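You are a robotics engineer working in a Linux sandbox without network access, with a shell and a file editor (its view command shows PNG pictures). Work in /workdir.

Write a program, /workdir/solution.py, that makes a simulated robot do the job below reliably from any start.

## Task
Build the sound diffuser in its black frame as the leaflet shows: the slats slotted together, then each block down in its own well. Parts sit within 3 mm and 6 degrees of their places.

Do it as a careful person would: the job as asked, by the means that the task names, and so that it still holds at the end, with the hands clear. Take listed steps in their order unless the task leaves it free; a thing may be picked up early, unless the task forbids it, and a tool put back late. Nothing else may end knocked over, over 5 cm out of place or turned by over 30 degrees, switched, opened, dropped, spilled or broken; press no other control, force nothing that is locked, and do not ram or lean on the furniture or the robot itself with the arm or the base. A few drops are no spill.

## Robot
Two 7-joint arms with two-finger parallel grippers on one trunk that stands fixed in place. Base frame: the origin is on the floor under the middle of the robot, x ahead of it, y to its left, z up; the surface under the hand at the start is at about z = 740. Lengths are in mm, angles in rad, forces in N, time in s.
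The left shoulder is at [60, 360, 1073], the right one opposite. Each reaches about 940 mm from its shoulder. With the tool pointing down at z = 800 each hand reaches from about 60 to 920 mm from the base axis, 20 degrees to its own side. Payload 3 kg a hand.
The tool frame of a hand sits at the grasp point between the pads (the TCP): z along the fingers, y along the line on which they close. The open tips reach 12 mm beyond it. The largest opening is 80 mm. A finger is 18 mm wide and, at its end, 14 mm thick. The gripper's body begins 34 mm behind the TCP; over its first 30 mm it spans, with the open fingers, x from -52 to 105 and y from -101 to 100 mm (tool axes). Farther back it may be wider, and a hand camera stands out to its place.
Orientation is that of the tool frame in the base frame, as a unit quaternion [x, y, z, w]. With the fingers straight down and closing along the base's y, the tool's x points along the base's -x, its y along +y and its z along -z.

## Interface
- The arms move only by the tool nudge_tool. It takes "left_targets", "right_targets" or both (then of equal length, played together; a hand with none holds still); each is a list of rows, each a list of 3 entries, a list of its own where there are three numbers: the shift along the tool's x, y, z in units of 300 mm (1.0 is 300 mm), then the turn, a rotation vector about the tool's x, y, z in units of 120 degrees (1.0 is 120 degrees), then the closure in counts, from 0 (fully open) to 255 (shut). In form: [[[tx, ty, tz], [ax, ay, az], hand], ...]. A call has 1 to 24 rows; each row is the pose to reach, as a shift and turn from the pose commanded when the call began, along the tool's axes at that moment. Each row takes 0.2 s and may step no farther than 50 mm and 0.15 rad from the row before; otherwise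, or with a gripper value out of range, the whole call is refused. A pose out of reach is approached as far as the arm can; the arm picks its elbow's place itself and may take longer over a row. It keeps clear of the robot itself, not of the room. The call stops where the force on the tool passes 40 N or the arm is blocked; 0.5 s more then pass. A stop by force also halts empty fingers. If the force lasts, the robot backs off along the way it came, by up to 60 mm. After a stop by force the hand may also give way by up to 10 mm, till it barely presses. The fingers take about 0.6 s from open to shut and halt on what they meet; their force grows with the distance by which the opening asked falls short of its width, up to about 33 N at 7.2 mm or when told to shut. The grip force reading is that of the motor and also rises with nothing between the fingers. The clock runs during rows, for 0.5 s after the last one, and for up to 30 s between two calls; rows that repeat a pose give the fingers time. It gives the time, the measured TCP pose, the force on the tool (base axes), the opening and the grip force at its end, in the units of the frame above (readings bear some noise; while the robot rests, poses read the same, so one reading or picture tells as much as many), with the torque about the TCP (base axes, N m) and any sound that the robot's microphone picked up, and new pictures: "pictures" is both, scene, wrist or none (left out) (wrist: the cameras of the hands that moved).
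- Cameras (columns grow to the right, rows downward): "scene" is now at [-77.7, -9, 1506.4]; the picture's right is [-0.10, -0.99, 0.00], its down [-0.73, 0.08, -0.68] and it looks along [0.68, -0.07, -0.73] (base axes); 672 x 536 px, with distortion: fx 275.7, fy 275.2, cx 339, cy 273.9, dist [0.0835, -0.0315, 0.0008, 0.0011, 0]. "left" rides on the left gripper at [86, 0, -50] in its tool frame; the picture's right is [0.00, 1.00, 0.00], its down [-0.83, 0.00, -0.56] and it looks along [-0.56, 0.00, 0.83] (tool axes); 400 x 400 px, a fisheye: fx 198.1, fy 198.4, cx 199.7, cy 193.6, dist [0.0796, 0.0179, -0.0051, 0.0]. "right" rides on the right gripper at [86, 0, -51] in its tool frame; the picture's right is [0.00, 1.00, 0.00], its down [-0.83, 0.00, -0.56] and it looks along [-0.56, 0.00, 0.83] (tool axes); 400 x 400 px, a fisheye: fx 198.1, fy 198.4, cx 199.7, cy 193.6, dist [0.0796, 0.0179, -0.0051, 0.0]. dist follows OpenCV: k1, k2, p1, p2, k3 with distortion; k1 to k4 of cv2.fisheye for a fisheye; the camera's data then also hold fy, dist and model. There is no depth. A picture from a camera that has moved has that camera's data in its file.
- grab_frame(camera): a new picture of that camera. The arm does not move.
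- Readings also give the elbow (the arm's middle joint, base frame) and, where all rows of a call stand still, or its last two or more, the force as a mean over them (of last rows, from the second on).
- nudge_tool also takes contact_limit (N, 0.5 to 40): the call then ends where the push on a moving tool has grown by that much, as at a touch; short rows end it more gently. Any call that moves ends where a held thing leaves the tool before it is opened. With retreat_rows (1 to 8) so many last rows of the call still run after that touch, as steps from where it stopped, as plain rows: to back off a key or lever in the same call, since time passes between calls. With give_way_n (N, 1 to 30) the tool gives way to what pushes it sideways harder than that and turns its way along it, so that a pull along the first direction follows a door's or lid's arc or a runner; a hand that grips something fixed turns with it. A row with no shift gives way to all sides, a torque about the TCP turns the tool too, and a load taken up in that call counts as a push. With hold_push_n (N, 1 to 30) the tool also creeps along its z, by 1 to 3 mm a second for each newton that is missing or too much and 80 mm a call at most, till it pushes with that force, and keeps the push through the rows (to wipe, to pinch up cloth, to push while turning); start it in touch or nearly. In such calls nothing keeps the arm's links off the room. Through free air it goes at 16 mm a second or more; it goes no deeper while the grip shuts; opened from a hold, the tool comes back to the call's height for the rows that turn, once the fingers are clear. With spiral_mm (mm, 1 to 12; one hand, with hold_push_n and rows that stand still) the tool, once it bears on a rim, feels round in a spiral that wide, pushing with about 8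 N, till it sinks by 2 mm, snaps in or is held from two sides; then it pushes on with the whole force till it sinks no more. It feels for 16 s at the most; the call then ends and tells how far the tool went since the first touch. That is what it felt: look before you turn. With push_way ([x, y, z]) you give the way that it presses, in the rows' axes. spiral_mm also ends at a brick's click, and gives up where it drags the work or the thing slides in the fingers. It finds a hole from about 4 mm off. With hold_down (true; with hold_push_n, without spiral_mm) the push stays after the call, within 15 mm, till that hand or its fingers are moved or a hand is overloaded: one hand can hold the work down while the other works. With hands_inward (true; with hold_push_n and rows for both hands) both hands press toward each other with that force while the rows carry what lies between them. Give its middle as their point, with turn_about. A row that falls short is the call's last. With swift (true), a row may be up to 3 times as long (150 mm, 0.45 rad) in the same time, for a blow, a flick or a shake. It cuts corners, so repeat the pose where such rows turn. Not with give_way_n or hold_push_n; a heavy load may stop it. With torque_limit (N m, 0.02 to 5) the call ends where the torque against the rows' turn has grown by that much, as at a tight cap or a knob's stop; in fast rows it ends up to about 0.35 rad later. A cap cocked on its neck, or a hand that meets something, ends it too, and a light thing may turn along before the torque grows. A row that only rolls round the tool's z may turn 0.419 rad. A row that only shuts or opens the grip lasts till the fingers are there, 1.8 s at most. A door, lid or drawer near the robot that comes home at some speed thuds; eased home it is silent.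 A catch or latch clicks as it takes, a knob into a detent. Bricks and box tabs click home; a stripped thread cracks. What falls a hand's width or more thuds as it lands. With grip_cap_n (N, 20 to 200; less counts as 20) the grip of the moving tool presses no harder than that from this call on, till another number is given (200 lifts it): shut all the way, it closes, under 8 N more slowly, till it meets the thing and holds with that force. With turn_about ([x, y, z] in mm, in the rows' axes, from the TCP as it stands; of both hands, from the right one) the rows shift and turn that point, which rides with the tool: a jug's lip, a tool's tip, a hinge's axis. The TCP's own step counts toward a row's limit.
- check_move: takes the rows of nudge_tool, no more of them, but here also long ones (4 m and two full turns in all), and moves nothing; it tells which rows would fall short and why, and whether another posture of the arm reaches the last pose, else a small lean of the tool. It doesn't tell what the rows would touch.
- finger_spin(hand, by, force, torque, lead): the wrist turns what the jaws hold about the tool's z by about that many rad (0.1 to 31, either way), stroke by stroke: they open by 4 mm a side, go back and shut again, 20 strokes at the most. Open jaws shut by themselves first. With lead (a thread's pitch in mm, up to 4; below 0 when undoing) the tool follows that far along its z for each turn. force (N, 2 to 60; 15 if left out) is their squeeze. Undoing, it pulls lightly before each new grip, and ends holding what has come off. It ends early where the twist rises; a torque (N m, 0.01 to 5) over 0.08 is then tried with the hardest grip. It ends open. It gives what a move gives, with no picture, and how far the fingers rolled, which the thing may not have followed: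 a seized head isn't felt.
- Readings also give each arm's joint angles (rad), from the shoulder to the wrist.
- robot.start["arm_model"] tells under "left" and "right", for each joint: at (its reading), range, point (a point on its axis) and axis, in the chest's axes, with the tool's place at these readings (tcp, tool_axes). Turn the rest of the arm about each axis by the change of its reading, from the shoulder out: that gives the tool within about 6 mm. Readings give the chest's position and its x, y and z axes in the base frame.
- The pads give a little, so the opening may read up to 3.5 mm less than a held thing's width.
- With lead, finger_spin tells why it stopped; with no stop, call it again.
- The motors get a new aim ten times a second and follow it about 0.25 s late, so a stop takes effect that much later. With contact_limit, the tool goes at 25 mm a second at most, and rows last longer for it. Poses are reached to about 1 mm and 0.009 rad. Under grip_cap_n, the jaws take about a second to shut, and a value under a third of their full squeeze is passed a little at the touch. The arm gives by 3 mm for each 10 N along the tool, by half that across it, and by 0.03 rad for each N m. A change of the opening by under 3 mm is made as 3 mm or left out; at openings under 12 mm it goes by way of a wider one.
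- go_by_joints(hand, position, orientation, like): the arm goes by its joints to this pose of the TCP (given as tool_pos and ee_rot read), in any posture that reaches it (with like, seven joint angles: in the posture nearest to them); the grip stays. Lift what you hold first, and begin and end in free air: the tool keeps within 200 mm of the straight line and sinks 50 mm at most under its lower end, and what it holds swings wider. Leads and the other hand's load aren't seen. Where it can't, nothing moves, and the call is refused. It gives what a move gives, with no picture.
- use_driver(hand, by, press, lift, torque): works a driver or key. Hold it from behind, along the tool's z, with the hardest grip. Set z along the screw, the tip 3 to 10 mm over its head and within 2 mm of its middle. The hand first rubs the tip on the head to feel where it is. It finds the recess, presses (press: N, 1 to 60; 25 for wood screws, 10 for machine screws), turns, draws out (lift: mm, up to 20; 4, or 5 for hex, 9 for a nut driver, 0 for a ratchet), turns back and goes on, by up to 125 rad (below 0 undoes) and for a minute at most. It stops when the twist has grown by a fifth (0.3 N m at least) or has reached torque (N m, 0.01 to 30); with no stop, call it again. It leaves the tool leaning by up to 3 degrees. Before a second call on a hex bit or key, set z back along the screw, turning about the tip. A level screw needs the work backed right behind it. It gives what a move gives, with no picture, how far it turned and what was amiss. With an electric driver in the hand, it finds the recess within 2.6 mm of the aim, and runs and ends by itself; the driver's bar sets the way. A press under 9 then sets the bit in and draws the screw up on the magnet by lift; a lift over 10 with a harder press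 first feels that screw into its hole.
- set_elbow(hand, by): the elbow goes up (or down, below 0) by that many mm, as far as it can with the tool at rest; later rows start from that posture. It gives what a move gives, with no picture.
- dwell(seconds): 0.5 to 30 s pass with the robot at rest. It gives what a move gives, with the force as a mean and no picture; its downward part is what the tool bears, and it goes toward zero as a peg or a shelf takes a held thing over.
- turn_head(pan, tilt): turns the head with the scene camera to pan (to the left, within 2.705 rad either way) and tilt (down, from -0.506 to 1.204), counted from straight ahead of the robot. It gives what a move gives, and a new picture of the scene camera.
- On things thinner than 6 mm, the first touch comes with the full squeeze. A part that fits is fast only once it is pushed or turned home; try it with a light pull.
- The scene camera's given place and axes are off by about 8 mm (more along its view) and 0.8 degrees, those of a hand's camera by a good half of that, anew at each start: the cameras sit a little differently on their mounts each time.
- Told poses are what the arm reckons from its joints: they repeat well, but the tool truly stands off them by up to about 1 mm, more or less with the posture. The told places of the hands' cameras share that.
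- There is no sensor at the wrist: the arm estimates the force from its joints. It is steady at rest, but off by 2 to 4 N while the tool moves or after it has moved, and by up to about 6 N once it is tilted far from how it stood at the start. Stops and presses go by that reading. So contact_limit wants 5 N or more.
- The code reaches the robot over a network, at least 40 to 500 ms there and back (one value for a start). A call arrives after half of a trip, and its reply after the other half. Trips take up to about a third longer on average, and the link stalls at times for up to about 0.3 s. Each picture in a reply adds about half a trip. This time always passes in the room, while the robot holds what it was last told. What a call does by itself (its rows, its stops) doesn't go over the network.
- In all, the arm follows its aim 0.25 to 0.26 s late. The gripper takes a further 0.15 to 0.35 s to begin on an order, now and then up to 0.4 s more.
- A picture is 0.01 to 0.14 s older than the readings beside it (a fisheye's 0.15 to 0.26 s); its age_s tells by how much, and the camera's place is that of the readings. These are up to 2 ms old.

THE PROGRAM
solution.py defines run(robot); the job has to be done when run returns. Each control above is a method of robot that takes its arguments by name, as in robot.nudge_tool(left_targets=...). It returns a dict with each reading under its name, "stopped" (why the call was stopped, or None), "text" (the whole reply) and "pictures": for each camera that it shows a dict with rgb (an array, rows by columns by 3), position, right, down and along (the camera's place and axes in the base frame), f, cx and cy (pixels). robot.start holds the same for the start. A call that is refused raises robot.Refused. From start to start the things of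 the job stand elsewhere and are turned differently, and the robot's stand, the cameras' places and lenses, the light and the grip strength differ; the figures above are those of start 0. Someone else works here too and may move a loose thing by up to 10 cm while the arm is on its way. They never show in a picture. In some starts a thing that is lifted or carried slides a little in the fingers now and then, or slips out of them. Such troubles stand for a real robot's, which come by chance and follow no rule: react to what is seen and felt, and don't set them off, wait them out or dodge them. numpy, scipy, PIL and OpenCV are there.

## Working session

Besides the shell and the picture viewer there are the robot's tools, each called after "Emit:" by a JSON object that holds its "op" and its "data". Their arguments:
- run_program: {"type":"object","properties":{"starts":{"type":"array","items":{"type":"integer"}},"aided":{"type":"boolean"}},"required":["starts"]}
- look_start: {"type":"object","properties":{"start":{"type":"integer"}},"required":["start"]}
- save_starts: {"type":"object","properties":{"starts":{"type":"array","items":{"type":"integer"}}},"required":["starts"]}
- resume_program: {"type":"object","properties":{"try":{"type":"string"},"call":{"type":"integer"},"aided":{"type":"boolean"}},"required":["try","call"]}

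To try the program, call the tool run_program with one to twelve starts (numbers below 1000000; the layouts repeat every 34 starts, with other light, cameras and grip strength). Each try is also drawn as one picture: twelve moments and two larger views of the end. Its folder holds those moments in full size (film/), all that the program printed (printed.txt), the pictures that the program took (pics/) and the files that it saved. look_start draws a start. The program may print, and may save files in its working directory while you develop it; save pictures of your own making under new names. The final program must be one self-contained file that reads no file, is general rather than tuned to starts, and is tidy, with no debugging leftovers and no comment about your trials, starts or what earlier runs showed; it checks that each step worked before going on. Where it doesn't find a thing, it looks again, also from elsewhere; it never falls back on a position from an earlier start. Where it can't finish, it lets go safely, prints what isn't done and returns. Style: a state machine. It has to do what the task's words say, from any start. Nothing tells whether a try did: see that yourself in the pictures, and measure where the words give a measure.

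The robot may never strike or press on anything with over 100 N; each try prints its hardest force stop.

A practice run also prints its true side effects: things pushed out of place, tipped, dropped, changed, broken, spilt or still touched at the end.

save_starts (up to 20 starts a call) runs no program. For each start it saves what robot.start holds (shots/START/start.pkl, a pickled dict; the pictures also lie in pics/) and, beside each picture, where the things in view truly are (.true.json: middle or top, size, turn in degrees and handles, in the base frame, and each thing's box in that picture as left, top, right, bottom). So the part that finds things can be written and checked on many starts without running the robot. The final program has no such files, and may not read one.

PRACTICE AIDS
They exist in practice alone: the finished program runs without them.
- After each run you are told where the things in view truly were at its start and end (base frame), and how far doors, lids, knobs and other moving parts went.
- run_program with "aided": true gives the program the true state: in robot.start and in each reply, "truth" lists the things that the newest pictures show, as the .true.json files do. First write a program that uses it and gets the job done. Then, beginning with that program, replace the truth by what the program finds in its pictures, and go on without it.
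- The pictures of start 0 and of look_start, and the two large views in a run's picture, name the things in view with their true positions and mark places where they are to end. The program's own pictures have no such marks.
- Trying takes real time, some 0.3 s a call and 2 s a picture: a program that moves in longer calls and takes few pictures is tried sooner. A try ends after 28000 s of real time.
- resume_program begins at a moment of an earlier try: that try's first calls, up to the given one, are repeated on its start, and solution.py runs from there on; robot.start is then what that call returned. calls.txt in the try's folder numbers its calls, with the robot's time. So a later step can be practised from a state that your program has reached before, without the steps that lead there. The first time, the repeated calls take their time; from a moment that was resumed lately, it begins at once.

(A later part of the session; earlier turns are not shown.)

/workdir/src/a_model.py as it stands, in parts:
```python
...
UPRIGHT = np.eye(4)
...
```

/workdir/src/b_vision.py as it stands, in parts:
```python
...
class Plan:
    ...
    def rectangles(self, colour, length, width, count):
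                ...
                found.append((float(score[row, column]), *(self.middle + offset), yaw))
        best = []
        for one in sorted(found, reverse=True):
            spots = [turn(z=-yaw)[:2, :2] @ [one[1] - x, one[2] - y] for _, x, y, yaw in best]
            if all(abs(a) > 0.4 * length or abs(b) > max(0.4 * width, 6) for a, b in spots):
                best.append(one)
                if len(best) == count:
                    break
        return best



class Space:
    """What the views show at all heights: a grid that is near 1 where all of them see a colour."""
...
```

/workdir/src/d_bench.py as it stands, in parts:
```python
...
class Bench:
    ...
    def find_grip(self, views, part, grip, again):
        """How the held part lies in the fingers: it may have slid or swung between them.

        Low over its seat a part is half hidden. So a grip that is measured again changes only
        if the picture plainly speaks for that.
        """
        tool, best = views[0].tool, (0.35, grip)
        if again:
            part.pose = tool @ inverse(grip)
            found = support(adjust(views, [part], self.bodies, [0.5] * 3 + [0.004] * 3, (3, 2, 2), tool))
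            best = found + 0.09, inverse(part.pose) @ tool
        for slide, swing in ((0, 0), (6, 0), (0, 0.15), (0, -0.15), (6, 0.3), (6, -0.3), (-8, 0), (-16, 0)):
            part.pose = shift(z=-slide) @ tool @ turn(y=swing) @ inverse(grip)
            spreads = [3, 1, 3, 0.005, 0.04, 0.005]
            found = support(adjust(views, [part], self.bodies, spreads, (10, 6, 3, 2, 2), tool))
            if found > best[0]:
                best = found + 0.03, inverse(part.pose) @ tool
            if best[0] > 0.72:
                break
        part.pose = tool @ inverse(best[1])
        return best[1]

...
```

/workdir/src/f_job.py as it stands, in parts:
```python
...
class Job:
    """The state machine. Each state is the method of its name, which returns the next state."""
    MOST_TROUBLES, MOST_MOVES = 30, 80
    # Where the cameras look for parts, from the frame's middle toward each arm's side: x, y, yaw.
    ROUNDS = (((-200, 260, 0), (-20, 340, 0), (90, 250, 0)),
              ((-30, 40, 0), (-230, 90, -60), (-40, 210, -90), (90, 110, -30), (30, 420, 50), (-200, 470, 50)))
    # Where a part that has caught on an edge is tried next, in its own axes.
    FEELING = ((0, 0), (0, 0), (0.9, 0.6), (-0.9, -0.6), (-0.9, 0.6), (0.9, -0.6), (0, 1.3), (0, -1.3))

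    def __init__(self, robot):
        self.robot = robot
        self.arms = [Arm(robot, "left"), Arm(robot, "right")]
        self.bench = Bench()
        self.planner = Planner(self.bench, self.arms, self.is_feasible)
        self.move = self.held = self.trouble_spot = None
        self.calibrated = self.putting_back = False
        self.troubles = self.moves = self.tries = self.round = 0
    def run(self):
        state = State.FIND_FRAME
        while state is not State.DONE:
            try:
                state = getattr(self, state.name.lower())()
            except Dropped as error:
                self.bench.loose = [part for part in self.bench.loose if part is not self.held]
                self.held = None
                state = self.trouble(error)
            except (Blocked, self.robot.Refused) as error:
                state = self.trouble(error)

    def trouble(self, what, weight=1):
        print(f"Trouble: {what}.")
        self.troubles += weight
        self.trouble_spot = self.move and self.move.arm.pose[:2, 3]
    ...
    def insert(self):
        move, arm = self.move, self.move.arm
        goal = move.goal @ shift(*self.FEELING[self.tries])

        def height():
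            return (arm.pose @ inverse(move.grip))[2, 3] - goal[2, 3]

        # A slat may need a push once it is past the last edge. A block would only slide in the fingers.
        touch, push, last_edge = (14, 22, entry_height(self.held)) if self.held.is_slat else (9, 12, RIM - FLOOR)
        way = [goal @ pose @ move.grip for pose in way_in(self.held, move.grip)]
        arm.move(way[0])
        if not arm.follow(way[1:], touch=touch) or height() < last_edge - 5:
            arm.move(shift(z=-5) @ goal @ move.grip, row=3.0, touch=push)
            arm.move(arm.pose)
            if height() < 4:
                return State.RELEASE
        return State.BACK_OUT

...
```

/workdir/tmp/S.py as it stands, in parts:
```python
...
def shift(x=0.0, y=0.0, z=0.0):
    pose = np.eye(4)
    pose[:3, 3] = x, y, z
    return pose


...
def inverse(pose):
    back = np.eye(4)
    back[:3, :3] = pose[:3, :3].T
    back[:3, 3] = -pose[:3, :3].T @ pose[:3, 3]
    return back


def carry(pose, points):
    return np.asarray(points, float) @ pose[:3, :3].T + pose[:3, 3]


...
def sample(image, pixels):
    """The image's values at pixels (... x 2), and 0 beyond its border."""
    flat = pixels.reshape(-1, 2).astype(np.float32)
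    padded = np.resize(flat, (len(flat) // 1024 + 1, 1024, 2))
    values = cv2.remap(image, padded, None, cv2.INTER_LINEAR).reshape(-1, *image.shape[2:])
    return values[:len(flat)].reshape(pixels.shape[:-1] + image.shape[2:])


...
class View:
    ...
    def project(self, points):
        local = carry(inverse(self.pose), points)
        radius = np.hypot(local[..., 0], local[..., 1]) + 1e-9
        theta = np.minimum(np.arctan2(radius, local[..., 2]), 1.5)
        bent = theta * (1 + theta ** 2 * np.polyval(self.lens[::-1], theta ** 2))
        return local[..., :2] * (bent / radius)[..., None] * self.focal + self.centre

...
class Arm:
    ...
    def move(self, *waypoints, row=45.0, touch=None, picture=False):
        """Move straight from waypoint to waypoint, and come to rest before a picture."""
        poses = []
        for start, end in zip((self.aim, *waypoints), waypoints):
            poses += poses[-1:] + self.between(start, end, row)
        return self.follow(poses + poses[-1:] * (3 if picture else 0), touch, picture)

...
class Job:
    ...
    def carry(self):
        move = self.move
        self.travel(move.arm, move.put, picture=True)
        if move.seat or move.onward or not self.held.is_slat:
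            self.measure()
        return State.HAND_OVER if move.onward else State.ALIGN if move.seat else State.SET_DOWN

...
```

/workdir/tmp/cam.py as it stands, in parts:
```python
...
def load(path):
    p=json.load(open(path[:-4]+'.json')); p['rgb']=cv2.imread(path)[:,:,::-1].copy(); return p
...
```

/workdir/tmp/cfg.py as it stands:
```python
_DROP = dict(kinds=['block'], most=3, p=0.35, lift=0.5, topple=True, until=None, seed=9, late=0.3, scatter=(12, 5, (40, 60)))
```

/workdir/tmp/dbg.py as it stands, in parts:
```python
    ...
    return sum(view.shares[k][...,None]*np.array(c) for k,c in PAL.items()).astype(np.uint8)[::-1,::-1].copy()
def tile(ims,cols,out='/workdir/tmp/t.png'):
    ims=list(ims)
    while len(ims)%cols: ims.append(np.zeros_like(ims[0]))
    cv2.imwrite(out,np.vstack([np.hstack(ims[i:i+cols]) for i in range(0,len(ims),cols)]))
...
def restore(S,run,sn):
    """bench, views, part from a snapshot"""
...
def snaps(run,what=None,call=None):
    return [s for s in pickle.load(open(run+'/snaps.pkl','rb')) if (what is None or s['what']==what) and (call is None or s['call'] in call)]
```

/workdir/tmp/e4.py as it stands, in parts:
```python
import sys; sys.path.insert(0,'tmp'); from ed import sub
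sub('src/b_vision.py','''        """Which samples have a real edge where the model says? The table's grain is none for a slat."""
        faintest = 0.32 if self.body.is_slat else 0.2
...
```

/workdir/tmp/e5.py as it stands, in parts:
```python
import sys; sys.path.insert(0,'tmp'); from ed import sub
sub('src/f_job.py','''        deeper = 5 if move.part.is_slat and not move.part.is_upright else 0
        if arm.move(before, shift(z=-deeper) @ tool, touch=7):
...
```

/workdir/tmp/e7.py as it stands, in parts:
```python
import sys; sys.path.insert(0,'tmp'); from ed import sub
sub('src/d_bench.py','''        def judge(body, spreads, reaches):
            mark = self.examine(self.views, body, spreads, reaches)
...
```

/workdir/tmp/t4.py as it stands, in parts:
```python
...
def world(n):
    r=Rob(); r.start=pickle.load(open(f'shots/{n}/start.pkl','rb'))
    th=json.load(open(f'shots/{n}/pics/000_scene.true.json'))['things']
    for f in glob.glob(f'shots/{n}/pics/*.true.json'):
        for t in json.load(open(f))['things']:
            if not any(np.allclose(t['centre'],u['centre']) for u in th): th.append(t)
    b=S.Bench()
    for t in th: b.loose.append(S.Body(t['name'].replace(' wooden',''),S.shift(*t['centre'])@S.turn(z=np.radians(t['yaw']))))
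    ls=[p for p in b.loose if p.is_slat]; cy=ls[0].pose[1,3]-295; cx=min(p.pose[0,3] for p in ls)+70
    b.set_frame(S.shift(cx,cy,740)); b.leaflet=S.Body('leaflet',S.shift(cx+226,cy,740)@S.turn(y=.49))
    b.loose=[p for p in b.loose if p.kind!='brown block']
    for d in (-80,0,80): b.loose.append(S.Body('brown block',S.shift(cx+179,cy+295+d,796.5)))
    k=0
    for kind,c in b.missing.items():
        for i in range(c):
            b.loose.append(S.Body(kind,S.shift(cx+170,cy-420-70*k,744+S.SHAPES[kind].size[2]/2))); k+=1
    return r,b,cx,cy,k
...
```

```bash
cd /workdir; cat > tmp/t46.py <<'E'
import pickle,sys,numpy as np
np.set_printoptions(suppress=True,precision=2,linewidth=200)
R=pickle.load(open('tmp/res0.pkl','rb'))+pickle.load(open('tmp/res1.pkl','rb')); N=sys.argv[1].split(',')
for r in sorted(R,key=lambda r:r[:2]):
    if any(abs(r[4][n,'0'][0]+.3)>1.7 or abs(r[4][n,'0'][1]-.6)>3 for n in N): print(r[:4],*[f'{n}{np.array(r[4][n,"0"])}' for n in N])
E
python3 tmp/t46.py A,B,D
```

```text
('018_start65', 195, 'white block', 1) A[-0.77 -4.32  0.67] B[-0.77 -4.32  0.67] D[-0.77 -4.32  0.67]
('019_start69', 202, 'white block', 1) A[-1.31 -2.55  0.73] B[-1.31 -2.55  0.73] D[-0.09 -1.98  0.72]
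('019_start69', 234, 'white block', 1) A[-2.23 -0.75  0.82] B[-0.83 -0.1   0.66] D[-2.23 -0.75  0.82]
('019_start80', 168, 'white block', 1) A[-2.25  0.12  0.83] B[-1.27  0.56  0.82] D[-2.25  0.12  0.83]
('019_start84', 374, 'green block', 1) A[1.45 1.79 0.88] B[1.15 1.29 0.85] D[1.45 1.79 0.88]
('020_start69', 259, 'orange block', 1) A[ 1.17 -4.    0.81] B[ 1.17 -4.    0.81] D[-0.16 -3.28  0.7 ]
('020_start69', 402, 'green block', 1) A[1.49 0.91 0.9 ] B[-0.06  0.65  0.87] D[0.01 0.86 0.88]
('020_start71', 422, 'brown block', 1) A[ 1.46 -1.02  0.61] B[-2.67 -8.79  0.63] D[ 1.46 -1.02  0.61]
('020_start72', 215, 'white block', 1) A[-0.66 -3.47  0.66] B[-0.66 -3.47  0.66] D[-0.06 -2.64  0.68]
('020_start75', 148, 'white block', 1) A[-2.02 -1.28  0.78] B[-2.02 -1.28  0.78] D[-0.06 -0.44  0.73]
('020_start75', 386, 'green block', 1) A[2.13 1.84 0.87] B[1.21 1.23 0.84] D[2.13 1.84 0.87]
('020_start78', 210, 'white block', 1) A[-2.89 -0.32  0.79] B[-0.6   0.72  0.65] D[-2.89 -0.32  0.79]
('020_start78', 316, 'white block', 1) A[-2.11  0.28  0.8 ] B[-1.21  0.76  0.82] D[-2.11  0.28  0.8 ]
('020_start78', 496, 'brown block', 1) A[-2.07 -2.66  0.8 ] B[ 0.2  -0.01  0.76] D[-1.2  -2.31  0.81]
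('020_start86', 150, 'white block', 1) A[-1.65 -3.12  0.79] B[ 0.66 -1.36  0.69] D[ 0.01 -2.22  0.69]
('020_start86', 392, 'green block', 1) A[2.01 0.47 0.83] B[-0.17  0.1   0.84] D[-0.03  0.15  0.86]
('027_start92', 147, 'white block', 1) A[-2.08 -0.    0.8 ] B[-0.38  0.71  0.73] D[0.02 0.94 0.76]
('027_start92', 163, 'white block', 1) A[-2.15 -0.62  0.82] B[-0.93  0.06  0.73] D[-2.15 -0.62  0.82]
('027_start92', 233, 'white block', 1) A[-2.54  0.52  0.78] B[-1.15  1.14  0.68] D[-2.54  0.52  0.78]
('027_start92', 432, 'brown block', 1) A[ 1.57 -0.76  0.62] B[ 1.57 -0.76  0.62] D[ 1.57 -0.76  0.62]
('027_start93', 217, 'white block', 1) A[-0.51 -2.69  0.72] B[-0.51 -2.69  0.72] D[ 0.04 -2.5   0.7 ]
('027_start93', 271, 'orange block', 1) A[-0.63 -4.88  0.88] B[-0.63 -4.88  0.88] D[-0.32 -4.57  0.9 ]
('027_start94', 146, 'white block', 1) A[-2.14  0.37  0.81] B[-2.14  0.37  0.81] D[-2.14  0.37  0.81]
('027_start94', 511, 'brown block', 1) A[-2.88  0.33  0.89] B[-2.    0.68  0.9 ] D[-2.88  0.33  0.89]
('027_start96', 218, 'white block', 1) A[-1.27 -4.43  0.77] B[-1.27 -4.43  0.77] D[-0.15 -3.54  0.8 ]
('028_start105', 390, 'orange block', 1) A[ 0.76 -4.34  0.85] B[ 0.76 -4.34  0.85] D[ 0.08 -4.41  0.8 ]
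('028_start106', 147, 'white block', 1) A[-0.36 -2.7   0.78] B[-0.36 -2.7   0.78] D[-0.04 -2.28  0.79]
('028_start106', 383, 'green block', 1) A[1.48 1.39 0.88] B[0.4  1.02 0.75] D[0.17 1.   0.82]
('028_start108', 256, 'white block', 2) A[-2.38 -0.29  0.83] B[-0.85  0.38  0.65] D[-2.38 -0.29  0.83]
('028_start108', 481, 'green block', 2) A[-2.87 -0.45  0.88] B[-1.77  0.15  0.72] D[-2.87 -0.45  0.88]
('028_start109', 147, 'white block', 2) A[-4.34 -1.09  0.8 ] B[-4.34 -1.09  0.8 ] D[-4.34 -1.09  0.8 ]
('028_start109', 413, 'brown block', 6) A[-3.19 -3.44  0.71] B[-0.26  0.35  0.74] D[-0.67 -2.96  0.71]
('028_start109', 485, 'brown block', 1) A[-3.12 -2.6   0.73] B[ 0.52 -1.69  0.68] D[-3.12 -2.6   0.73]
```

```bash
cd /workdir; for a in "109 14[0-9] 16[0-9]" "108 25[0-2] 26[7-9]" "108 47[3-7] 49[2-9]" "107 34[5-9] 36[4-9]" "104 36[2-6] 38[1-9]" "107 47[4-9] 49[3-9]"; do set -- $a; awk "/^#$2 /{f=1} f{print} /^#$3 /{exit}" runs/028_start$1/log.txt | grep -v "^#\|touch 7\|touch 8\|width" | cut -c1-170; echo; done
```

```text
   examine white block 0.78 moved [-1.3 -0.4 -0.9][-0.  0. -0.]
   grip 0.79 part moved in tool [-3.1  0.1  1.1][ 0.  -1.9 -0. ]
   frame 0.86 [ 660.7 -140.1  739.4][ 0.1 -0.1  0.5]
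   grip 0.81 part moved in tool [0.2 0.1 0.1][-0.  0.  0.]
   frame 0.83 [ 660.8 -140.   739.3][ 0.2 -0.3  0.5]
   touch 9 STOP short of end [ 0.6  0.7 18.1] F [1.8, 0.6, 0.7] T [0.02, 0.08, 0.06]
   end at [ 0.6  0.9 23.1][ 0.3  0.2 -0.1] tries 0
   grip 0.77 part moved in tool [-1.1  0.5 -1.5][ 0.1  6.3 -0. ]
   frame 0.86 [ 660.8 -140.1  739.4][0.1 0.  0.4]
   grip 0.78 part moved in tool [ 0.1 -0.2  0.1][ 0.1  0.1 -0. ]
   frame 0.83 [ 660.9 -140.   739.1][ 0.1 -0.3  0.5]
   touch 9 free short of end [0.4 0.3 0.4] F [0.2, 1.7, 0.4] T [-0.14, -0.28, 0.1]
   touch 12 free short of end [0.6 0.3 3.6] F [-2.1, 0.4, 5.8] T [-0.09, -0.08, 0.04]
   end at [ 0.6  0.4 -1.3][-0.   0.   0.1] tries 1

   examine white block 0.86 moved [ 0.5 -0.2 -0.2][-0.  -0.   0.9]
   grip 0.83 part moved in tool [-1.4  0.1  0.2][-0.  -1.3 -0. ]
   frame 0.84 [660.6 -41.6 739.7][-0.   0.   0.1]
   grip 0.81 part moved in tool [ 0.  -0.5 -0.1][ 0.  0. -0.]
   frame 0.83 [660.4 -41.3 739.9][-0.   0.1  0.2]
   touch 9 STOP short of end [-0.3  0.1 19.6] F [0.8, -0.8, -0.9] T [0.08, -0.02, -0.01]
   end at [-0.3  0.2 24.6][ 0.2 -0.   0.2] tries 0
   grip 0.79 part moved in tool [-0.   0.3 -0.2][-0.  0. -0.]
   frame 0.84 [660.6 -41.4 740. ][-0.   0.   0.1]
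   grip 0.83 part moved in tool [ 0.1 -0.3  0.1][ 0. -0. -0.]
   frame 0.84 [660.4 -41.5 739.9][-0.   0.   0.2]

   frame 0.7 [659.7 -41.1 739.4][ 0.  -0.   0.2]
   examine orange block 0.86 moved [ 0.  -0.2 -0.9][0.2 0.2 0. ]
== right green block, row 1, column 1 from [482.6 -99.7 781.4][-0.  -0.   0.8] to [704.4  49.  799.9][ 0.  -0.   0.2] grip [ 0.   0.  32.5][ 0. -0.  0.] cost 0.5 open 58 
   examine green block 0.92 moved [ 0.7 -1.3 -0.8][ 0.  -0.1 -0.7]
   grip 0.88 part moved in tool [-3.  -0.5  0.4][-0.1  0.1  0. ]
   frame 0.76 [661.2 -41.1 738.8][0.1 0.  0.2]
   grip 0.83 part moved in tool [ 0.1 -0.1 -0.1][0. 0. 0.]
   frame 0.65 [661.1 -40.7 739.3][ 0.2 -0.   0.2]
   touch 9 STOP short of end [-0.3  0.6 20.2] F [2.2, -0.3, -0.9] T [0.19, 0.13, -0.01]
   end at [-0.3  0.6 25.2][-0.1 -0.   0.3] tries 0
   grip 0.88 part moved in tool [ 0.2 -0.   0.1][-0.1  0.1  0. ]
   frame 0.76 [661.2 -40.9 739. ][ 0.1 -0.   0.2]
   grip 0.79 part moved in tool [ 0.   0.1 -0.3][-0.  0.  0.]
   frame 0.67 [660.7 -40.7 739.2][ 0.2 -0.   0.2]

   examine orange block 0.8 moved [-1.2  0.2 -0.5][0.  0.  0.5]
   grip 0.7 part moved in tool [-0.5  0.2 -0.9][-0.1 -0.5 -0. ]
   frame 0.75 [610.9  59.8 740.1][0.  0.  0.1]
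   grip 0.71 part moved in tool [ 0.2 -0.2  0.2][ 0.  0. -0.]
   frame 0.65 [610.8  60.  739.8][-0.   0.1  0.1]
   touch 9 STOP short of end [ 1.2  0.4 21.3] F [1.9, 0.9, 0.1] T [-0.12, 0.04, 0.15]
   end at [ 1.2  0.4 26.3][ 0.2 -0.2 -0.1] tries 0
   grip 0.71 part moved in tool [-0.2 -0.   0. ][-0.1  0.  -0. ]
   frame 0.76 [611.   60.  739.7][ 0.  -0.   0.1]
   grip 0.71 part moved in tool [0.2 0.4 0.1][-0.   0.1  0. ]
   frame 0.7 [611.1  59.8 739.8][-0.   0.   0.1]

   examine orange block 0.78 moved [-2.   0.1 -0.4][-0. -0.  0.]
   grip 0.67 part moved in tool [-0.1  0.2 -0.2][ 0.  -0.3  0. ]
   frame 0.82 [659.5   8.4 738.9][-0.1  0.   0.2]
   grip 0.66 part moved in tool [ 0.1 -0.2 -0.1][ 0. -0. -0.]
   frame 0.78 [659.5   9.  738.9][-0.2 -0.1  0.3]
   touch 9 STOP short of end [ 0.1 -0.1  8.5] F [0.8, -1.8, -1.6] T [0.11, 0.17, -0.15]
   end at [ 0.1 -0.2 13.5][0.  0.1 0.1] tries 0
   grip 0.67 part moved in tool [0.  0.2 0.1][-0.  -0.1  0. ]
   frame 0.81 [659.4   8.3 739.1][-0.1 -0.   0.2]
   grip 0.69 part moved in tool [-0.1 -0.3 -0.2][-0. -0. -0.]
   frame 0.8 [659.4   8.9 738.9][-0.3 -0.1  0.3]

   frame 0.69 [611.6  59.4 739.5][-0.1  0.1 -0.2]
   examine brown block 0.86 moved [-1.1  0.  -0.5][-0.3 -0.5  0.1]
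== left brown block, row 2, column 2 from [789.2 434.1 794.4][-0.  -0.1  1.3] to [611.9 104.5 810. ][-0.1  0.1 -0.2] grip [ 0.   0.  42.5][ 0. -0.  0.] cost 0.5 open 58 s
   examine brown block 0.92 moved [-1.7  1.  -1.5][ 0.  -0.1 -1.4]
   grip 0.86 part moved in tool [-2.3 -0.8 -2. ][-0.2  0.5  0. ]
   frame 0.75 [611.7  59.9 739.1][-0. -0.  0.]
   grip 0.83 part moved in tool [ 1.8 -0.1 -0.2][-0.1  0.8 -0. ]
   frame 0.69 [611.4  59.8 738.8][ 0. -0.  0.]
   touch 9 STOP short of end [ 0.4  0.3 22.6] F [-0.1, -0.1, -0.1] T [-0.05, -0.05, 0.31]
   end at [ 0.8  0.4 27.6][ 0.2 -0.6  0.1] tries 0
   grip 0.78 part moved in tool [-1.7 -0.4  0.5][-0.1 -0.5  0. ]
   frame 0.74 [611.5  59.3 739.1][-0. -0.  0.]
   grip 0.75 part moved in tool [0.2 0.4 0.1][-0.2  0.   0. ]
   frame 0.65 [611.4  59.8 739.2][ 0.1 -0.  -0. ]
```

```bash
cd /workdir; python3 - <<'E'
import sys; sys.path.insert(0,'tmp'); from ed import sub
sub('src/f_job.py', '''    FEELING = ((0, 0), (0, 0), (0.9, 0.6), (-0.9, -0.6), (-0.9, 0.6), (0.9, -0.6), (0, 1.3), (0, -1.3))
''', '''    FEELING = np.array([(0, 0), (0, 0), (1, 0), (-1, 0), (0, 1), (0, -1), (1, -1), (-1, 1), (1, 1), (-1, -1)])
''', '''        goal = move.goal @ shift(*self.FEELING[self.tries])
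''', '''        goal = move.goal @ shift(*self.FEELING[self.tries] * (1.0 if self.held.is_slat else 1.5))
''')
sub('src/d_bench.py', '''        Low over its seat a part is half hidden. So a grip that is measured again changes only
        if the picture plainly speaks for that.
        """
        tool, best = views[0].tool, (0.35, grip)
        if again:
            part.pose = tool @ inverse(grip)
''', '''        Low over its seat a part is half hidden. So a slat's grip that is measured again changes
        only if the picture plainly speaks for that, and a block's not at all.
        """
        tool, best = views[0].tool, (0.35, grip)
        part.pose = tool @ inverse(grip)
        if again and not part.is_slat:
            return grip
        if again:
''')
E
sh tmp/build.sh; cat > tmp/t47.py <<'E'
import glob,re
from collections import Counter
C=Counter()
for f in sorted(glob.glob('runs/0[12]*/log.txt')):
    run=f.split('/')[1]
    if run[:3]<'018': continue
    for chunk in open(f).read().split('\n== ')[1:]:
        m=re.match(r'(\w+) (\w+ slat), ',chunk)
        if m and 'end at' in chunk:
            n=chunk.count('end at'); C[m[2],n]+=1
            if n>1: print(run,chunk[:30],[l.strip()[7:] for l in chunk.split('\n') if 'end at' in l])
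print(C)
E
python3 tmp/t47.py
```

```text
1954 solution.py
018_start67 left long slat, row 1 from [68 ['[-1.3 -1.8 20.4][0.2 3.7 0.5] tries 1', '[ 0.9 -0.2 -0.3][ 0.  -0.1  0.1] tries 1']
019_start74 left long slat, row 1 from [73 ['[-1.4 -0.7 20. ][-0.3  3.5  0.1] tries 1', '[-1.1 -0.7 19.6][-0.   2.9  0.2] tries 2', '[ 1.2 -0.4  0.3][ 0.1 -0.6  0. ] tries 2']
020_start72 left long slat, row 1 from [68 ['[-1.4 -0.4 10.8][-0.2  0.7  0.1] tries 0', '[-0.3 -0.5  0.1][-0.1 -0.7 -0. ] tries 1']
028_start104 left long slat, row 1 from [73 ['[-0.9 -0.6  7. ][-0.2  0.1  0.1] tries 0', '[ 0.7 -0.6  2.4][-0.3 -0.1  0.2] tries 1']
028_start107 left long slat, row 1 from [68 ['[-0.6 -1.   5.9][-0.6  0.1  0.2] tries 0', '[-0.3 -1.   6.9][-0.1  0.6  0.3] tries 1', '[ 0.7 -0.5  0.6][ 0.1 -0.3 -0. ] tries 2']
Counter({('short slat', 1): 154, ('long slat', 1): 69, ('long slat', 2): 3, ('long slat', 3): 2})
```

```bash
cd /workdir; for s in 104 107; do awk '/^== left long slat, row 1/{f=1} f{print} /^== .* long slat, row 2/{exit}' runs/028_start$s/log.txt | grep -v "touch 7\|touch 8\|width" | cut -c1-170; echo; done; grep -h -A12 "long slat, row 1" runs/027_start9[2-6]/log.txt | grep "touch 14" | head; for r in runs/02[678]*; do awk '/^== .* long slat, row 1/{f=1} f&&/touch (14|22)/{print} f&&/end at/{print;exit}' $r/log.txt | cut -c1-90| tr '\n' ' '; echo; done
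```

```text
== left long slat, row 1 from [734.3 304.9 758.2][-0.   0.  90.1] to [682.    8.7 772. ][ 0.  -0.  90.3] grip [ 0.  0. 11.][  0.  -0. 180.] cost 0.4 open 25 slant 0
#32 t111 APPROACH
   examine long slat 0.79 moved [ 1.1 -0.3 -0.2][ 0.1 -0.  -0.1]
#33 t116 GRASP
#36 t123 CARRY
   grip 0.85 part moved in tool [ 2.3  0.5 -0.5][ 0.   0.5 -0. ]
   frame 0.82 [660.6  10.9 740.2][-0.  -0.   0.4]
#38 t128 ALIGN
   grip 0.89 part moved in tool [-0.3 -0.3 -0.1][ 0.  0. -0.]
   frame 0.78 [660.4  10.6 740.4][-0.2 -0.  -0.1]
#41 t134 INSERT
   touch 14 free short of end [-0.7 -0.4  1.3] F [-2.3, 0.3, 4.2] T [-0.14, -0.06, 0.14]
   touch 22 free short of end [ 0.9 -0.9 11.8] F [-5.5, 3.3, 21.5] T [0.08, -0.1, -0.2]
   end at [-0.9 -0.6  7. ][-0.2  0.1  0.1] tries 0
#46 t148 BACK_OUT
#47 t149 CARRY
   grip 0.87 part moved in tool [0.3 0.1 3.9][ 0.1 -2.5  0.1]
   frame 0.83 [660.6  10.4 740.4][-0.  -0.  -0.1]
#49 t152 ALIGN
   grip 0.78 part moved in tool [-0.2 -0.3  0.1][-0.2 -0.1 -0.1]
   frame 0.81 [660.4  10.5 740.6][-0.2 -0.1 -0.1]
#52 t158 INSERT
   touch 14 free short of end [-0.8  1.1  0.8] F [0.5, 1.0, 3.6] T [0.31, 0.43, -0.08]
   touch 22 free short of end [0.7 0.7 7.3] F [-0.7, 4.4, 15.0] T [0.26, 0.23, -0.14]
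   end at [ 0.7 -0.6  2.4][-0.3 -0.1  0.2] tries 1
#57 t171 RELEASE
#59 t174 CHECK
   frame 0.89 [660.5  10.3 740.1][-0.1  0.1 -0.1]
   examine long slat 0.85 moved [-0.2 -0.4 -0.7][0.1 0.1 0. ]
#59 t174 PLAN
== left long slat, row 2 from [770.7 304.8 756.2][-0.   0.  89.9] to [638.   10.4 772.1][ 0.1  0.1 89.9] grip [ 0.  0. 11.][  0.  -0. 180.] cost 0.5 open 25 slant 0

== left long slat, row 1 from [684.5 354.5 758.6][-0. -0. 90.] to [631.7  59.2 772.3][ 0.   0.  90.2] grip [ 0.  0. 11.][  0.  -0. 180.] cost 0.4 open 25 slant 0
#33 t127 APPROACH
   examine long slat 0.85 moved [ 0.6  0.3 -0.6][ 0.  -0.  -0.1]
#34 t132 GRASP
#37 t141 CARRY
   grip 0.78 part moved in tool [ 0.7  0.7 -0.5][0.  0.4 0.3]
   frame 0.86 [611.1  59.9 740.2][ 0.  -0.  -0.1]
#39 t146 ALIGN
   grip 0.83 part moved in tool [0.4 0.1 0.1][ 0.  0. -0.]
   frame 0.82 [611.2  59.7 740.1][-0.1 -0.1 -0.1]
#42 t153 INSERT
   touch 14 free short of end [-0.3  0.1  0.8] F [-2.7, 1.7, 2.3] T [-0.25, -0.04, 0.3]
   touch 22 free short of end [ 1.1 -0.5 10.8] F [-6.1, 5.5, 21.2] T [-0.09, -0.02, 0.35]
   end at [-0.6 -1.   5.9][-0.6  0.1  0.2] tries 0
#47 t168 BACK_OUT
#48 t169 CARRY
   grip 0.8 part moved in tool [ 0.4 -0.3 -0.9][ 0.  -2.1 -0.1]
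   frame 0.86 [611.1  59.9 740.1][ 0.  -0.  -0.1]
#50 t173 ALIGN
   grip 0.87 part moved in tool [-0.  -0.2 -0.1][-0. -0.  0.]
   frame 0.77 [611.   59.4 740.3][-0.1 -0.1 -0.1]
#53 t180 INSERT
   touch 14 free short of end [-0.4  0.1  1.2] F [-4.6, 1.4, 2.8] T [-0.47, -0.08, 0.46]
   touch 22 STOP short of end [ 1.1 -0.2 11.8] F [-3.8, 1.2, 2.2] T [-0.34, 0.14, 0.51]
   end at [-0.3 -1.   6.9][-0.1  0.6  0.3] tries 1
#58 t195 BACK_OUT
#59 t197 CARRY
   grip 0.82 part moved in tool [ 0.2  0.3 -1.7][ 0.  -3.1  0. ]
   frame 0.86 [611.3  59.7 740.2][ 0.  -0.  -0.1]
#61 t200 ALIGN
   grip 0.89 part moved in tool [ 0.1 -0.2 -0.2][ 0.  -0.  -0.1]
   frame 0.82 [611.1  59.8 740.5][-0.1 -0.1 -0.1]
#64 t208 INSERT
   touch 14 free short of end [-0.2 -0.2 -0.1] F [-2.2, 0.5, 1.3] T [-0.03, -0.06, 0.26]
   touch 22 free short of end [ 1.1 -0.2  5.5] F [-5.4, 3.0, 11.7] T [0.17, 0.0, 0.36]
   end at [ 0.7 -0.5  0.6][ 0.1 -0.3 -0. ] tries 2
#69 t223 RELEASE
#71 t227 CHECK
   frame 0.87 [610.9  59.9 740.3][-0.   0.1 -0. ]
   examine long slat 0.96 moved [-0.3 -0.1 -0.8][ 0.  -0.1 -0. ]
#71 t227 PLAN
== left long slat, row 2 from [720.2 354.5 758.6][-0.  0. 90.] to [588.5  59.9 772.3][ 0.1  0.  90. ] grip [ 0.  0. 11.][  0.  -0. 180.] cost 0.4 open 25 slant 0

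   touch 14 free short of end [-0.8  0.5 -0.7] F [-2.0, 2.4, 0.3] T [-0.22, 0.17, 0.1]    touch 22 free short of end [0.5 0.5 4.1] F [-3.4, 5.4, 8.1] T [0.0, 0.1, -0.02]    end at [ 0.6 -0.5 -0.9][ 0.2 -0.3 -0.1] tries 0 
   touch 14 free short of end [-1.1  1.1 -0.6] F [0.0, -0.1, -0.3] T [0.26, 0.15, -0.19]    touch 22 free short of end [0.5 1.  4.6] F [-1.2, 4.1, 6.0] T [-0.02, 0.2, -0.05]    end at [ 0.9 -0.5 -0.3][-0.   0.2 -0. ] tries 0 
   touch 14 free short of end [-1.  -0.1 -0.6] F [-3.3, -1.0, 0.2] T [0.26, -0.17, 0.29]    touch 22 free short of end [ 0.4 -0.1  4.3] F [1.7, -0.6, 7.4] T [0.23, 0.17, 0.19]    end at [-0.  -0.5 -0.7][-0.  -0.1 -0. ] tries 0 
   touch 14 free short of end [-1.   0.6  0.4] F [-2.5, 3.5, 1.6] T [-0.18, -0.13, -0.12]    touch 22 free short of end [0.6 0.6 4.2] F [-4.1, 4.9, 8.1] T [-0.21, -0.09, -0.12]    end at [ 0.6 -0.5 -0.8][-0.1 -0.1 -0.1] tries 0 
   touch 14 free short of end [-0.5  0.8  0.6] F [-4.4, 0.2, 0.4] T [0.19, -0.19, 0.01]    touch 22 free short of end [0.9 0.7 4.2] F [-4.8, 2.7, 7.7] T [0.15, -0.08, 0.26]    end at [ 0.7 -0.8 -0.8][0.2 0.  0.1] tries 0 
   touch 14 free short of end [-1.   0.9  0.4] F [-1.9, 4.0, 0.9] T [-0.24, 0.53, 0.05]    touch 22 free short of end [0.8 0.5 5.7] F [-4.7, 6.1, 8.7] T [-0.26, 0.35, 0.2]    end at [ 0.5 -0.8  0.8][-0.  -0.  -0.1] tries 0 
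   touch 14 free short of end [-0.7  0.6  0.1] F [-2.8, 2.7, 1.8] T [-0.05, 0.04, -0.03]    touch 22 free short of end [0.4 0.7 4. ] F [-1.7, 2.0, 7.8] T [0.21, 0.1, 0.0]    end at [ 0.8 -0.4 -1. ][-0.  -0.3  0. ] tries 0 
   touch 14 free short of end [-0.8  0.6  0.9] F [-2.2, 4.4, 2.1] T [-0.03, -0.05, 0.0]    touch 22 free short of end [0.8 0.7 4.5] F [-1.2, 5.4, 8.1] T [0.0, -0.06, -0.08]    end at [ 0.7 -0.8 -0.4][-0.  -0.1 -0. ] tries 0 
   touch 14 free short of end [-0.8 -0.1  0.2] F [-3.0, 1.8, 0.5] T [-0.17, 0.11, 0.17]    touch 22 free short of end [ 0.4 -0.1  3.2] F [-2.8, 2.9, 6.3] T [-0.23, 0.09, 0.35]    end at [-0.1 -0.4 -1.8][ 0.1  0.4 -0. ] tries 0 
   touch 14 free short of end [-0.7  0.9 -0.3] F [-1.1, 2.6, 1.3] T [0.05, 0.13, 0.01]    touch 22 free short of end [0.6 0.8 4.4] F [-0.7, 4.0, 9.0] T [0.11, 0.2, -0.07]    end at [ 0.8 -0.6 -0.5][-0.2 -0.1 -0. ] tries 0 
   touch 14 free short of end [-0.7  1.6 -0.6] F [-2.0, -0.1, 1.8] T [0.1, 0.21, 0.04]    touch 22 free short of end [0.9 1.  3.2] F [-2.6, -0.4, 7.9] T [0.38, 0.18, 0.07]    end at [ 1.3 -0.8 -2.1][ 0.1 -0.4  0. ] tries 0 
   touch 14 free short of end [-0.7  0.1  0.1] F [-2.7, -0.8, 1.3] T [-0.01, 0.15, -0.05]    touch 22 free short of end [ 0.2 -0.2  4.1] F [-2.5, 0.2, 7.0] T [0.09, -0.04, -0.18]    end at [-0.2 -0.3 -0.9][-0.1 -0.   0.1] tries 0 
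   touch 14 free short of end [-0.7 -0.4  1.3] F [-2.3, 0.3, 4.2] T [-0.14, -0.06, 0.14]    touch 22 free short of end [ 0.9 -0.9 11.8] F [-5.5, 3.3, 21.5] T [0.08, -0.1, -0.2]    end at [-0.9 -0.6  7. ][-0.2  0.1  0.1] tries 0 
   touch 14 free short of end [-0.9 -0.3  0.3] F [-4.0, 1.5, 1.4] T [-0.13, 0.0, -0.02]    touch 22 free short of end [ 0.3 -0.2  4.5] F [-2.5, 1.9, 9.2] T [0.1, 0.22, 0.09]    end at [-0.1 -0.3 -0.4][ 0.1 -0.2  0.1] tries 0 
   touch 14 free short of end [-0.9 -0.1  0.4] F [0.2, 0.8, 1.3] T [-0.04, 0.11, 0.18]    touch 22 free short of end [0.3 0.2 4.7] F [-0.9, 1.9, 7.9] T [0.12, -0.04, 0.2]    end at [ 0.2  0.4 -0.3][-0.  -0.1 -0.1] tries 0 
   touch 14 free short of end [-0.3  0.1  0.8] F [-2.7, 1.7, 2.3] T [-0.25, -0.04, 0.3]    touch 22 free short of end [ 1.1 -0.5 10.8] F [-6.1, 5.5, 21.2] T [-0.09, -0.02, 0.35]    end at [-0.6 -1.   5.9][-0.6  0.1  0.2] tries 0 
   touch 14 free short of end [-1.   0.9 -0. ] F [-4.7, 4.6, 0.4] T [-0.1, -0.15, 0.02]    touch 22 free short of end [0.2 1.2 4.8] F [-3.5, 4.5, 8.2] T [0.05, -0.07, 0.0]    end at [ 1.6 -0.  -0.1][-0.1  0.1  0. ] tries 0 
   touch 14 free short of end [-0.7 -0.1  0.8] F [-5.9, 3.9, 1.0] T [0.07, -0.05, -0.07]    touch 22 free short of end [ 0.5 -0.2  4.1] F [-3.0, 1.5, 6.9] T [0.14, -0.07, -0.02]    end at [-0.3 -0.5 -0.8][ 0.1  0.1 -0.1] tries 0 
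```

```bash
cd /workdir; cat > tmp/t48.py <<'E'
# the leaflet's plan, rectified, for every layout
import sys; sys.path.insert(0,'/workdir/tmp')
from dbg import *
import S
ims=[]
for n in range(34):
    st=pickle.load(open(f'shots/{n}/start.pkl','rb')); best=None
    tr=json.load(open(glob.glob(f'shots/{n}/pics/*scene*.true.json')[0]))
    things=tr if isinstance(tr,list) else tr.get('things',tr)
    if n==0: print(str(things)[:300])
    break
runs={}
for r in sorted(glob.glob('runs/0[12]*_start*/snaps.pkl')):
    run=r[:-10]
    if run[5:8]>='015': runs[int(run.split('start')[1])%34]=run
print(sorted(runs),len(runs))
for k,run in sorted(runs.items()):
    SN=[s for s in snaps(run,'grip') if s['leaflet'] is not None]
    if not SN: continue
    best=None
    for sn in SN[:5]:
        b,V,part=restore(S,run,sn); v=V[0]
        y,z=np.meshgrid(np.linspace(210,-210,300),np.linspace(190,0,136)); P=S.carry(b.leaflet.pose,np.stack([0*y,y,z],-1)); px=v.project(P)
        c=S.sample(v.clear,px).mean()
        if best is None or c>best[0]: best=c,S.sample(v.rgb,px)
    im=np.clip(best[1],0,255)[:,:,::-1].astype(np.uint8).copy(); cv2.putText(im,str(k),(3,14),0,.5,(0,0,255),1); ims.append(im)
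tile(ims,5)
E
rm -f tmp/t.png; python3 tmp/t48.py
```

```text
[{'name': 'long slat', 'centre': [684.0, 255.0, 758.0], 'size': [231.0, 5.0, 28.0], 'yaw': -90.0, 'tilt': 0, 'foot_top_z': [744.0, 772.0], 'box': [213, 262, 279, 273]}, {'name': 'long slat', 'centre': [720.0, 255.0, 758.0], 'size': [231.0, 5.0, 28.0], 'yaw': -90.0, 'tilt': 0, 'foot_top_z': [744.0, 7
[1, 2, 3, 4, 5, 6, 7, 8, 9, 10, 11, 12, 13, 14, 15, 16, 17, 18, 19, 20, 21, 22, 23, 24, 25, 26, 27, 28, 29, 30, 31, 32, 33] 33
```

View /workdir/tmp/t.png

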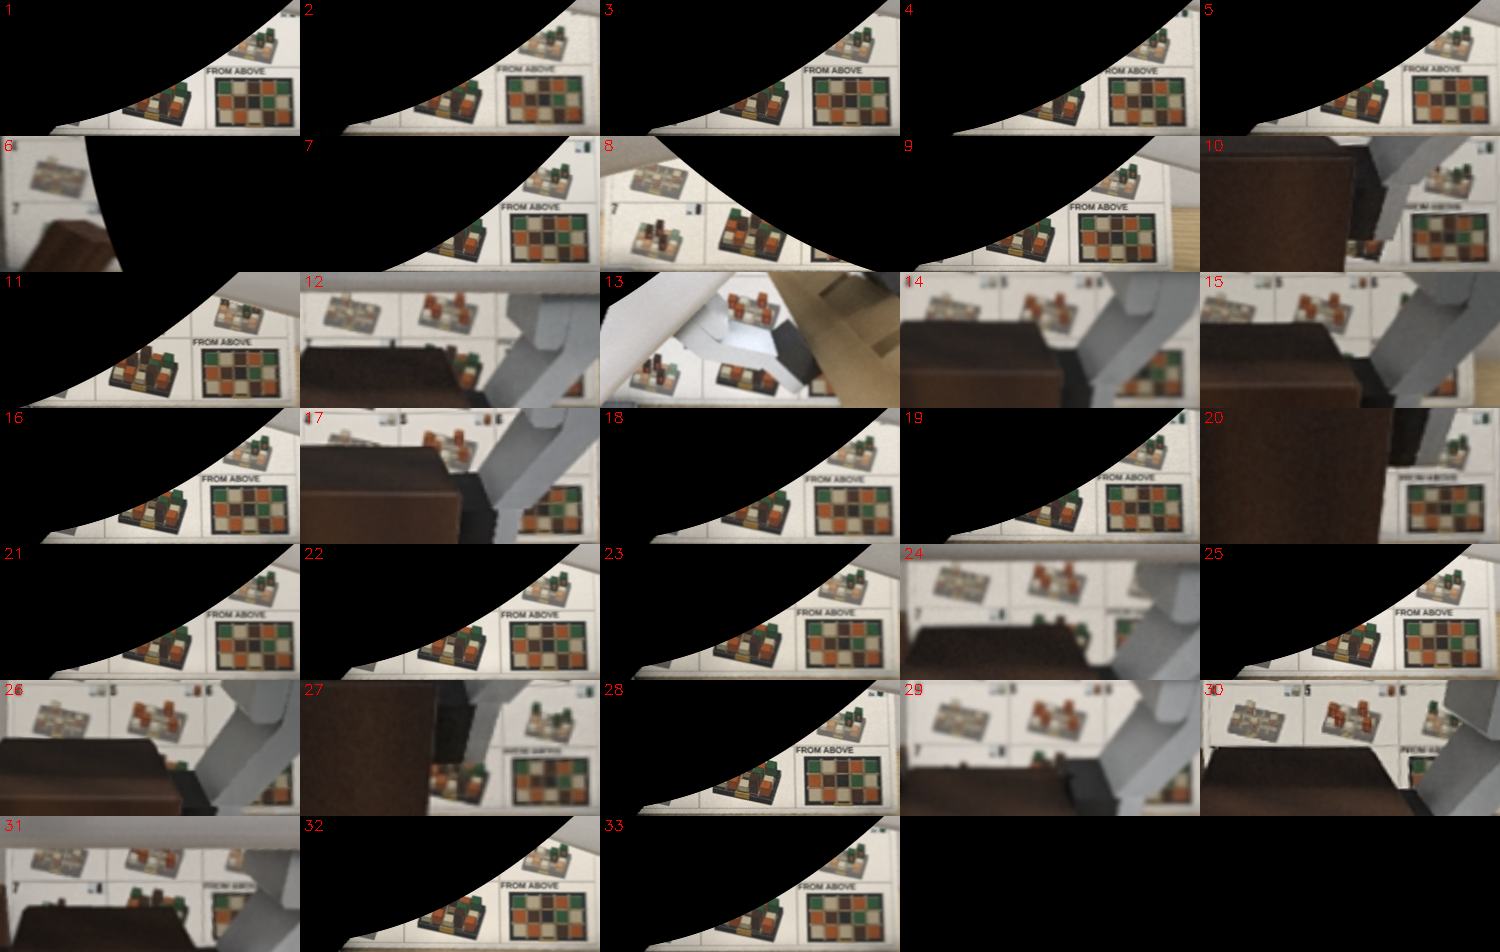

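```bash
cd /workdir; cp -r src tmp/src_ctx9; sh tmp/build.sh clean; awk 'length>118{print FILENAME":"FNR": "length": "$0}' src/*.py; cat tmp/build.sh; python3 -m pyflakes solution.py 2>&1 | head; python3 - <<'E'
import re
s=open('/workdir/solution.py').read()
print([s[:m.start()].count('\n') for m in re.finditer(r'\n\n\n\n',s)])
import ast,collections
t=ast.parse(s); names=collections.Counter()
for n in ast.walk(t):
    if isinstance(n,ast.Name): names[n.id]+=1
    if isinstance(n,ast.Attribute): names[n.attr]+=1
for n in ast.walk(t):
    if isinstance(n,(ast.FunctionDef,ast.ClassDef)) and not names[n.name] and not n.name.startswith('__'): print('unused?',n.name)
print([k for k,v in names.items() if v==1 and k.isupper()])
E
grep -n -i "start\b\|trial\|run\b\|debug\|earlier" solution.py | grep '#\|"""' | cut -c1-160
```

```text
1831 solution.py
src/a_model.py:295: 120:         spans = sum((np.abs(ways @ rows[:, 1:4].transpose(0, 2, 1)) * rows[:, None, 4]).sum(2) for rows in (a[i], b[j]))
src/e_plan.py:80: 119:         depths, offsets = (22, 14), np.multiply((0, -1, 1), 6 if rest is UPRIGHT else max(length / 3, length / 2 - 11))
src/e_plan.py:109: 119:     rows = [row for a, b in itertools.pairwise(stations) for row in np.linspace(a, b, int(1.2 * abs(b - a).max()) + 2)]
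src/f_job.py:219: 121:             return self.trouble(f"the fingers have {'met something near' if stopped else 'missed'} the {move.part.kind}")
cd /workdir; cat src/[a-f]_*.py > tmp/S.py
if [ "$1" = clean ]; then cp tmp/S.py solution.py; else cat tmp/S.py tmp/dev.py tmp/cfg.py > solution.py; fi
python3 -c "import ast;ast.parse(open('solution.py').read())"; python3 -m pyflakes tmp/S.py 2>/dev/null; wc -l solution.py
python3.13: No module named pyflakes
[632]
unused? survey
unused? look_closer
unused? approach
unused? grasp
unused? hand_over
unused? align
unused? insert
unused? back_out
unused? set_down
unused? release
unused? tip_over
unused? check
unused? recover
unused? inspect
unused? finish
['INTER_NEAREST', 'DIST_L2', 'BORDER_CONSTANT', 'WARP_INVERSE_MAP']
267:    """Which of the lines from start to ends pass through one of the boxes?"""
737:        """How far the wrist has to turn from start to end."""
741:        """The poses that lead from start to end, the end included."""
1082:        # A long slat has a head start, since a stretch of it passes for a short one.
1146:    """A part's way from start to goal in one hand. grip is the tool's pose in the part's axes."""
```

```bash
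cd /workdir; python3 - <<'E'
import sys; sys.path.insert(0,'tmp'); from ed import sub
sub('src/a_model.py', '''        spans = sum((np.abs(ways @ rows[:, 1:4].transpose(0, 2, 1)) * rows[:, None, 4]).sum(2) for rows in (a[i], b[j]))
''', '''        spans = sum((np.abs(ways @ rows[:, 1:4].transpose(0, 2, 1)) * rows[:, None, 4]).sum(2)
                    for rows in (a[i], b[j]))
''')
sub('src/b_vision.py', '''        return best



class Space:''', '''        return best


class Space:''')
sub('src/e_plan.py', '''        depths, offsets = (22, 14), np.multiply((0, -1, 1), 6 if rest is UPRIGHT else max(length / 3, length / 2 - 11))
''', '''        depths = (22, 14)
        offsets = np.multiply((0, -1, 1), 6 if rest is UPRIGHT else max(length / 3, length / 2 - 11))
''', '''    rows = [row for a, b in itertools.pairwise(stations) for row in np.linspace(a, b, int(1.2 * abs(b - a).max()) + 2)]
''', '''    rows = [row for a, b in itertools.pairwise(stations)
            for row in np.linspace(a, b, int(1.2 * abs(b - a).max()) + 2)]
''')
sub('src/f_job.py', '''            return self.trouble(f"the fingers have {'met something near' if stopped else 'missed'} the {move.part.kind}")
''', '''            what = "met something near" if stopped else "missed"
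            return self.trouble(f"the fingers have {what} the {move.part.kind}")
''', '''            except (Blocked, self.robot.Refused) as error:
                state = self.trouble(error)

    def trouble''', '''            except (Blocked, self.robot.Refused) as error:
                state = self.trouble(error)
            except (ValueError, cv2.error) as error:
                state = self.trouble(f"the pictures give nothing to go by ({error})", weight=4)

    def trouble''')
E
sh tmp/build.sh clean; awk 'length>120' solution.py | wc -l; (python3 tmp/t4.py 0 27 2>&1 | tail -3 | cut -c1-200)
```

```text
1836 solution.py
0
0 (610, -40) 1 15s Lb>[671 501] Lly-90 Lly-90 Lsy-180 Ls Ls Ls Rwy90 Rwy90 Rw Rw Roy90 Ro Roy90 Ro Rgy180 Rgy90 Rg Lb Lb Lb
27 (710, -140) 1 17s Lb>[771 401]/25 Ll/20o45y-90 Ll/15o45y-90 Ls/5 Ls/20 Ls/-30y-180 Ls/-40y-180 Rwy90 Rw Rw Rw Ro Ro Roy90 Ro Rg Rg/15y90 Rg/30 Lb/40 Lb/10 Lb/40
```

```bash
cd /workdir; echo "_DROP = dict(kinds=['block'], most=0, p=0.35, lift=0.5, topple=True, until=None, seed=9, late=0.3, scatter=(12, 5, (40, 60)))" > tmp/cfg.py; sh tmp/build.sh
```

```text
1959 solution.py
```

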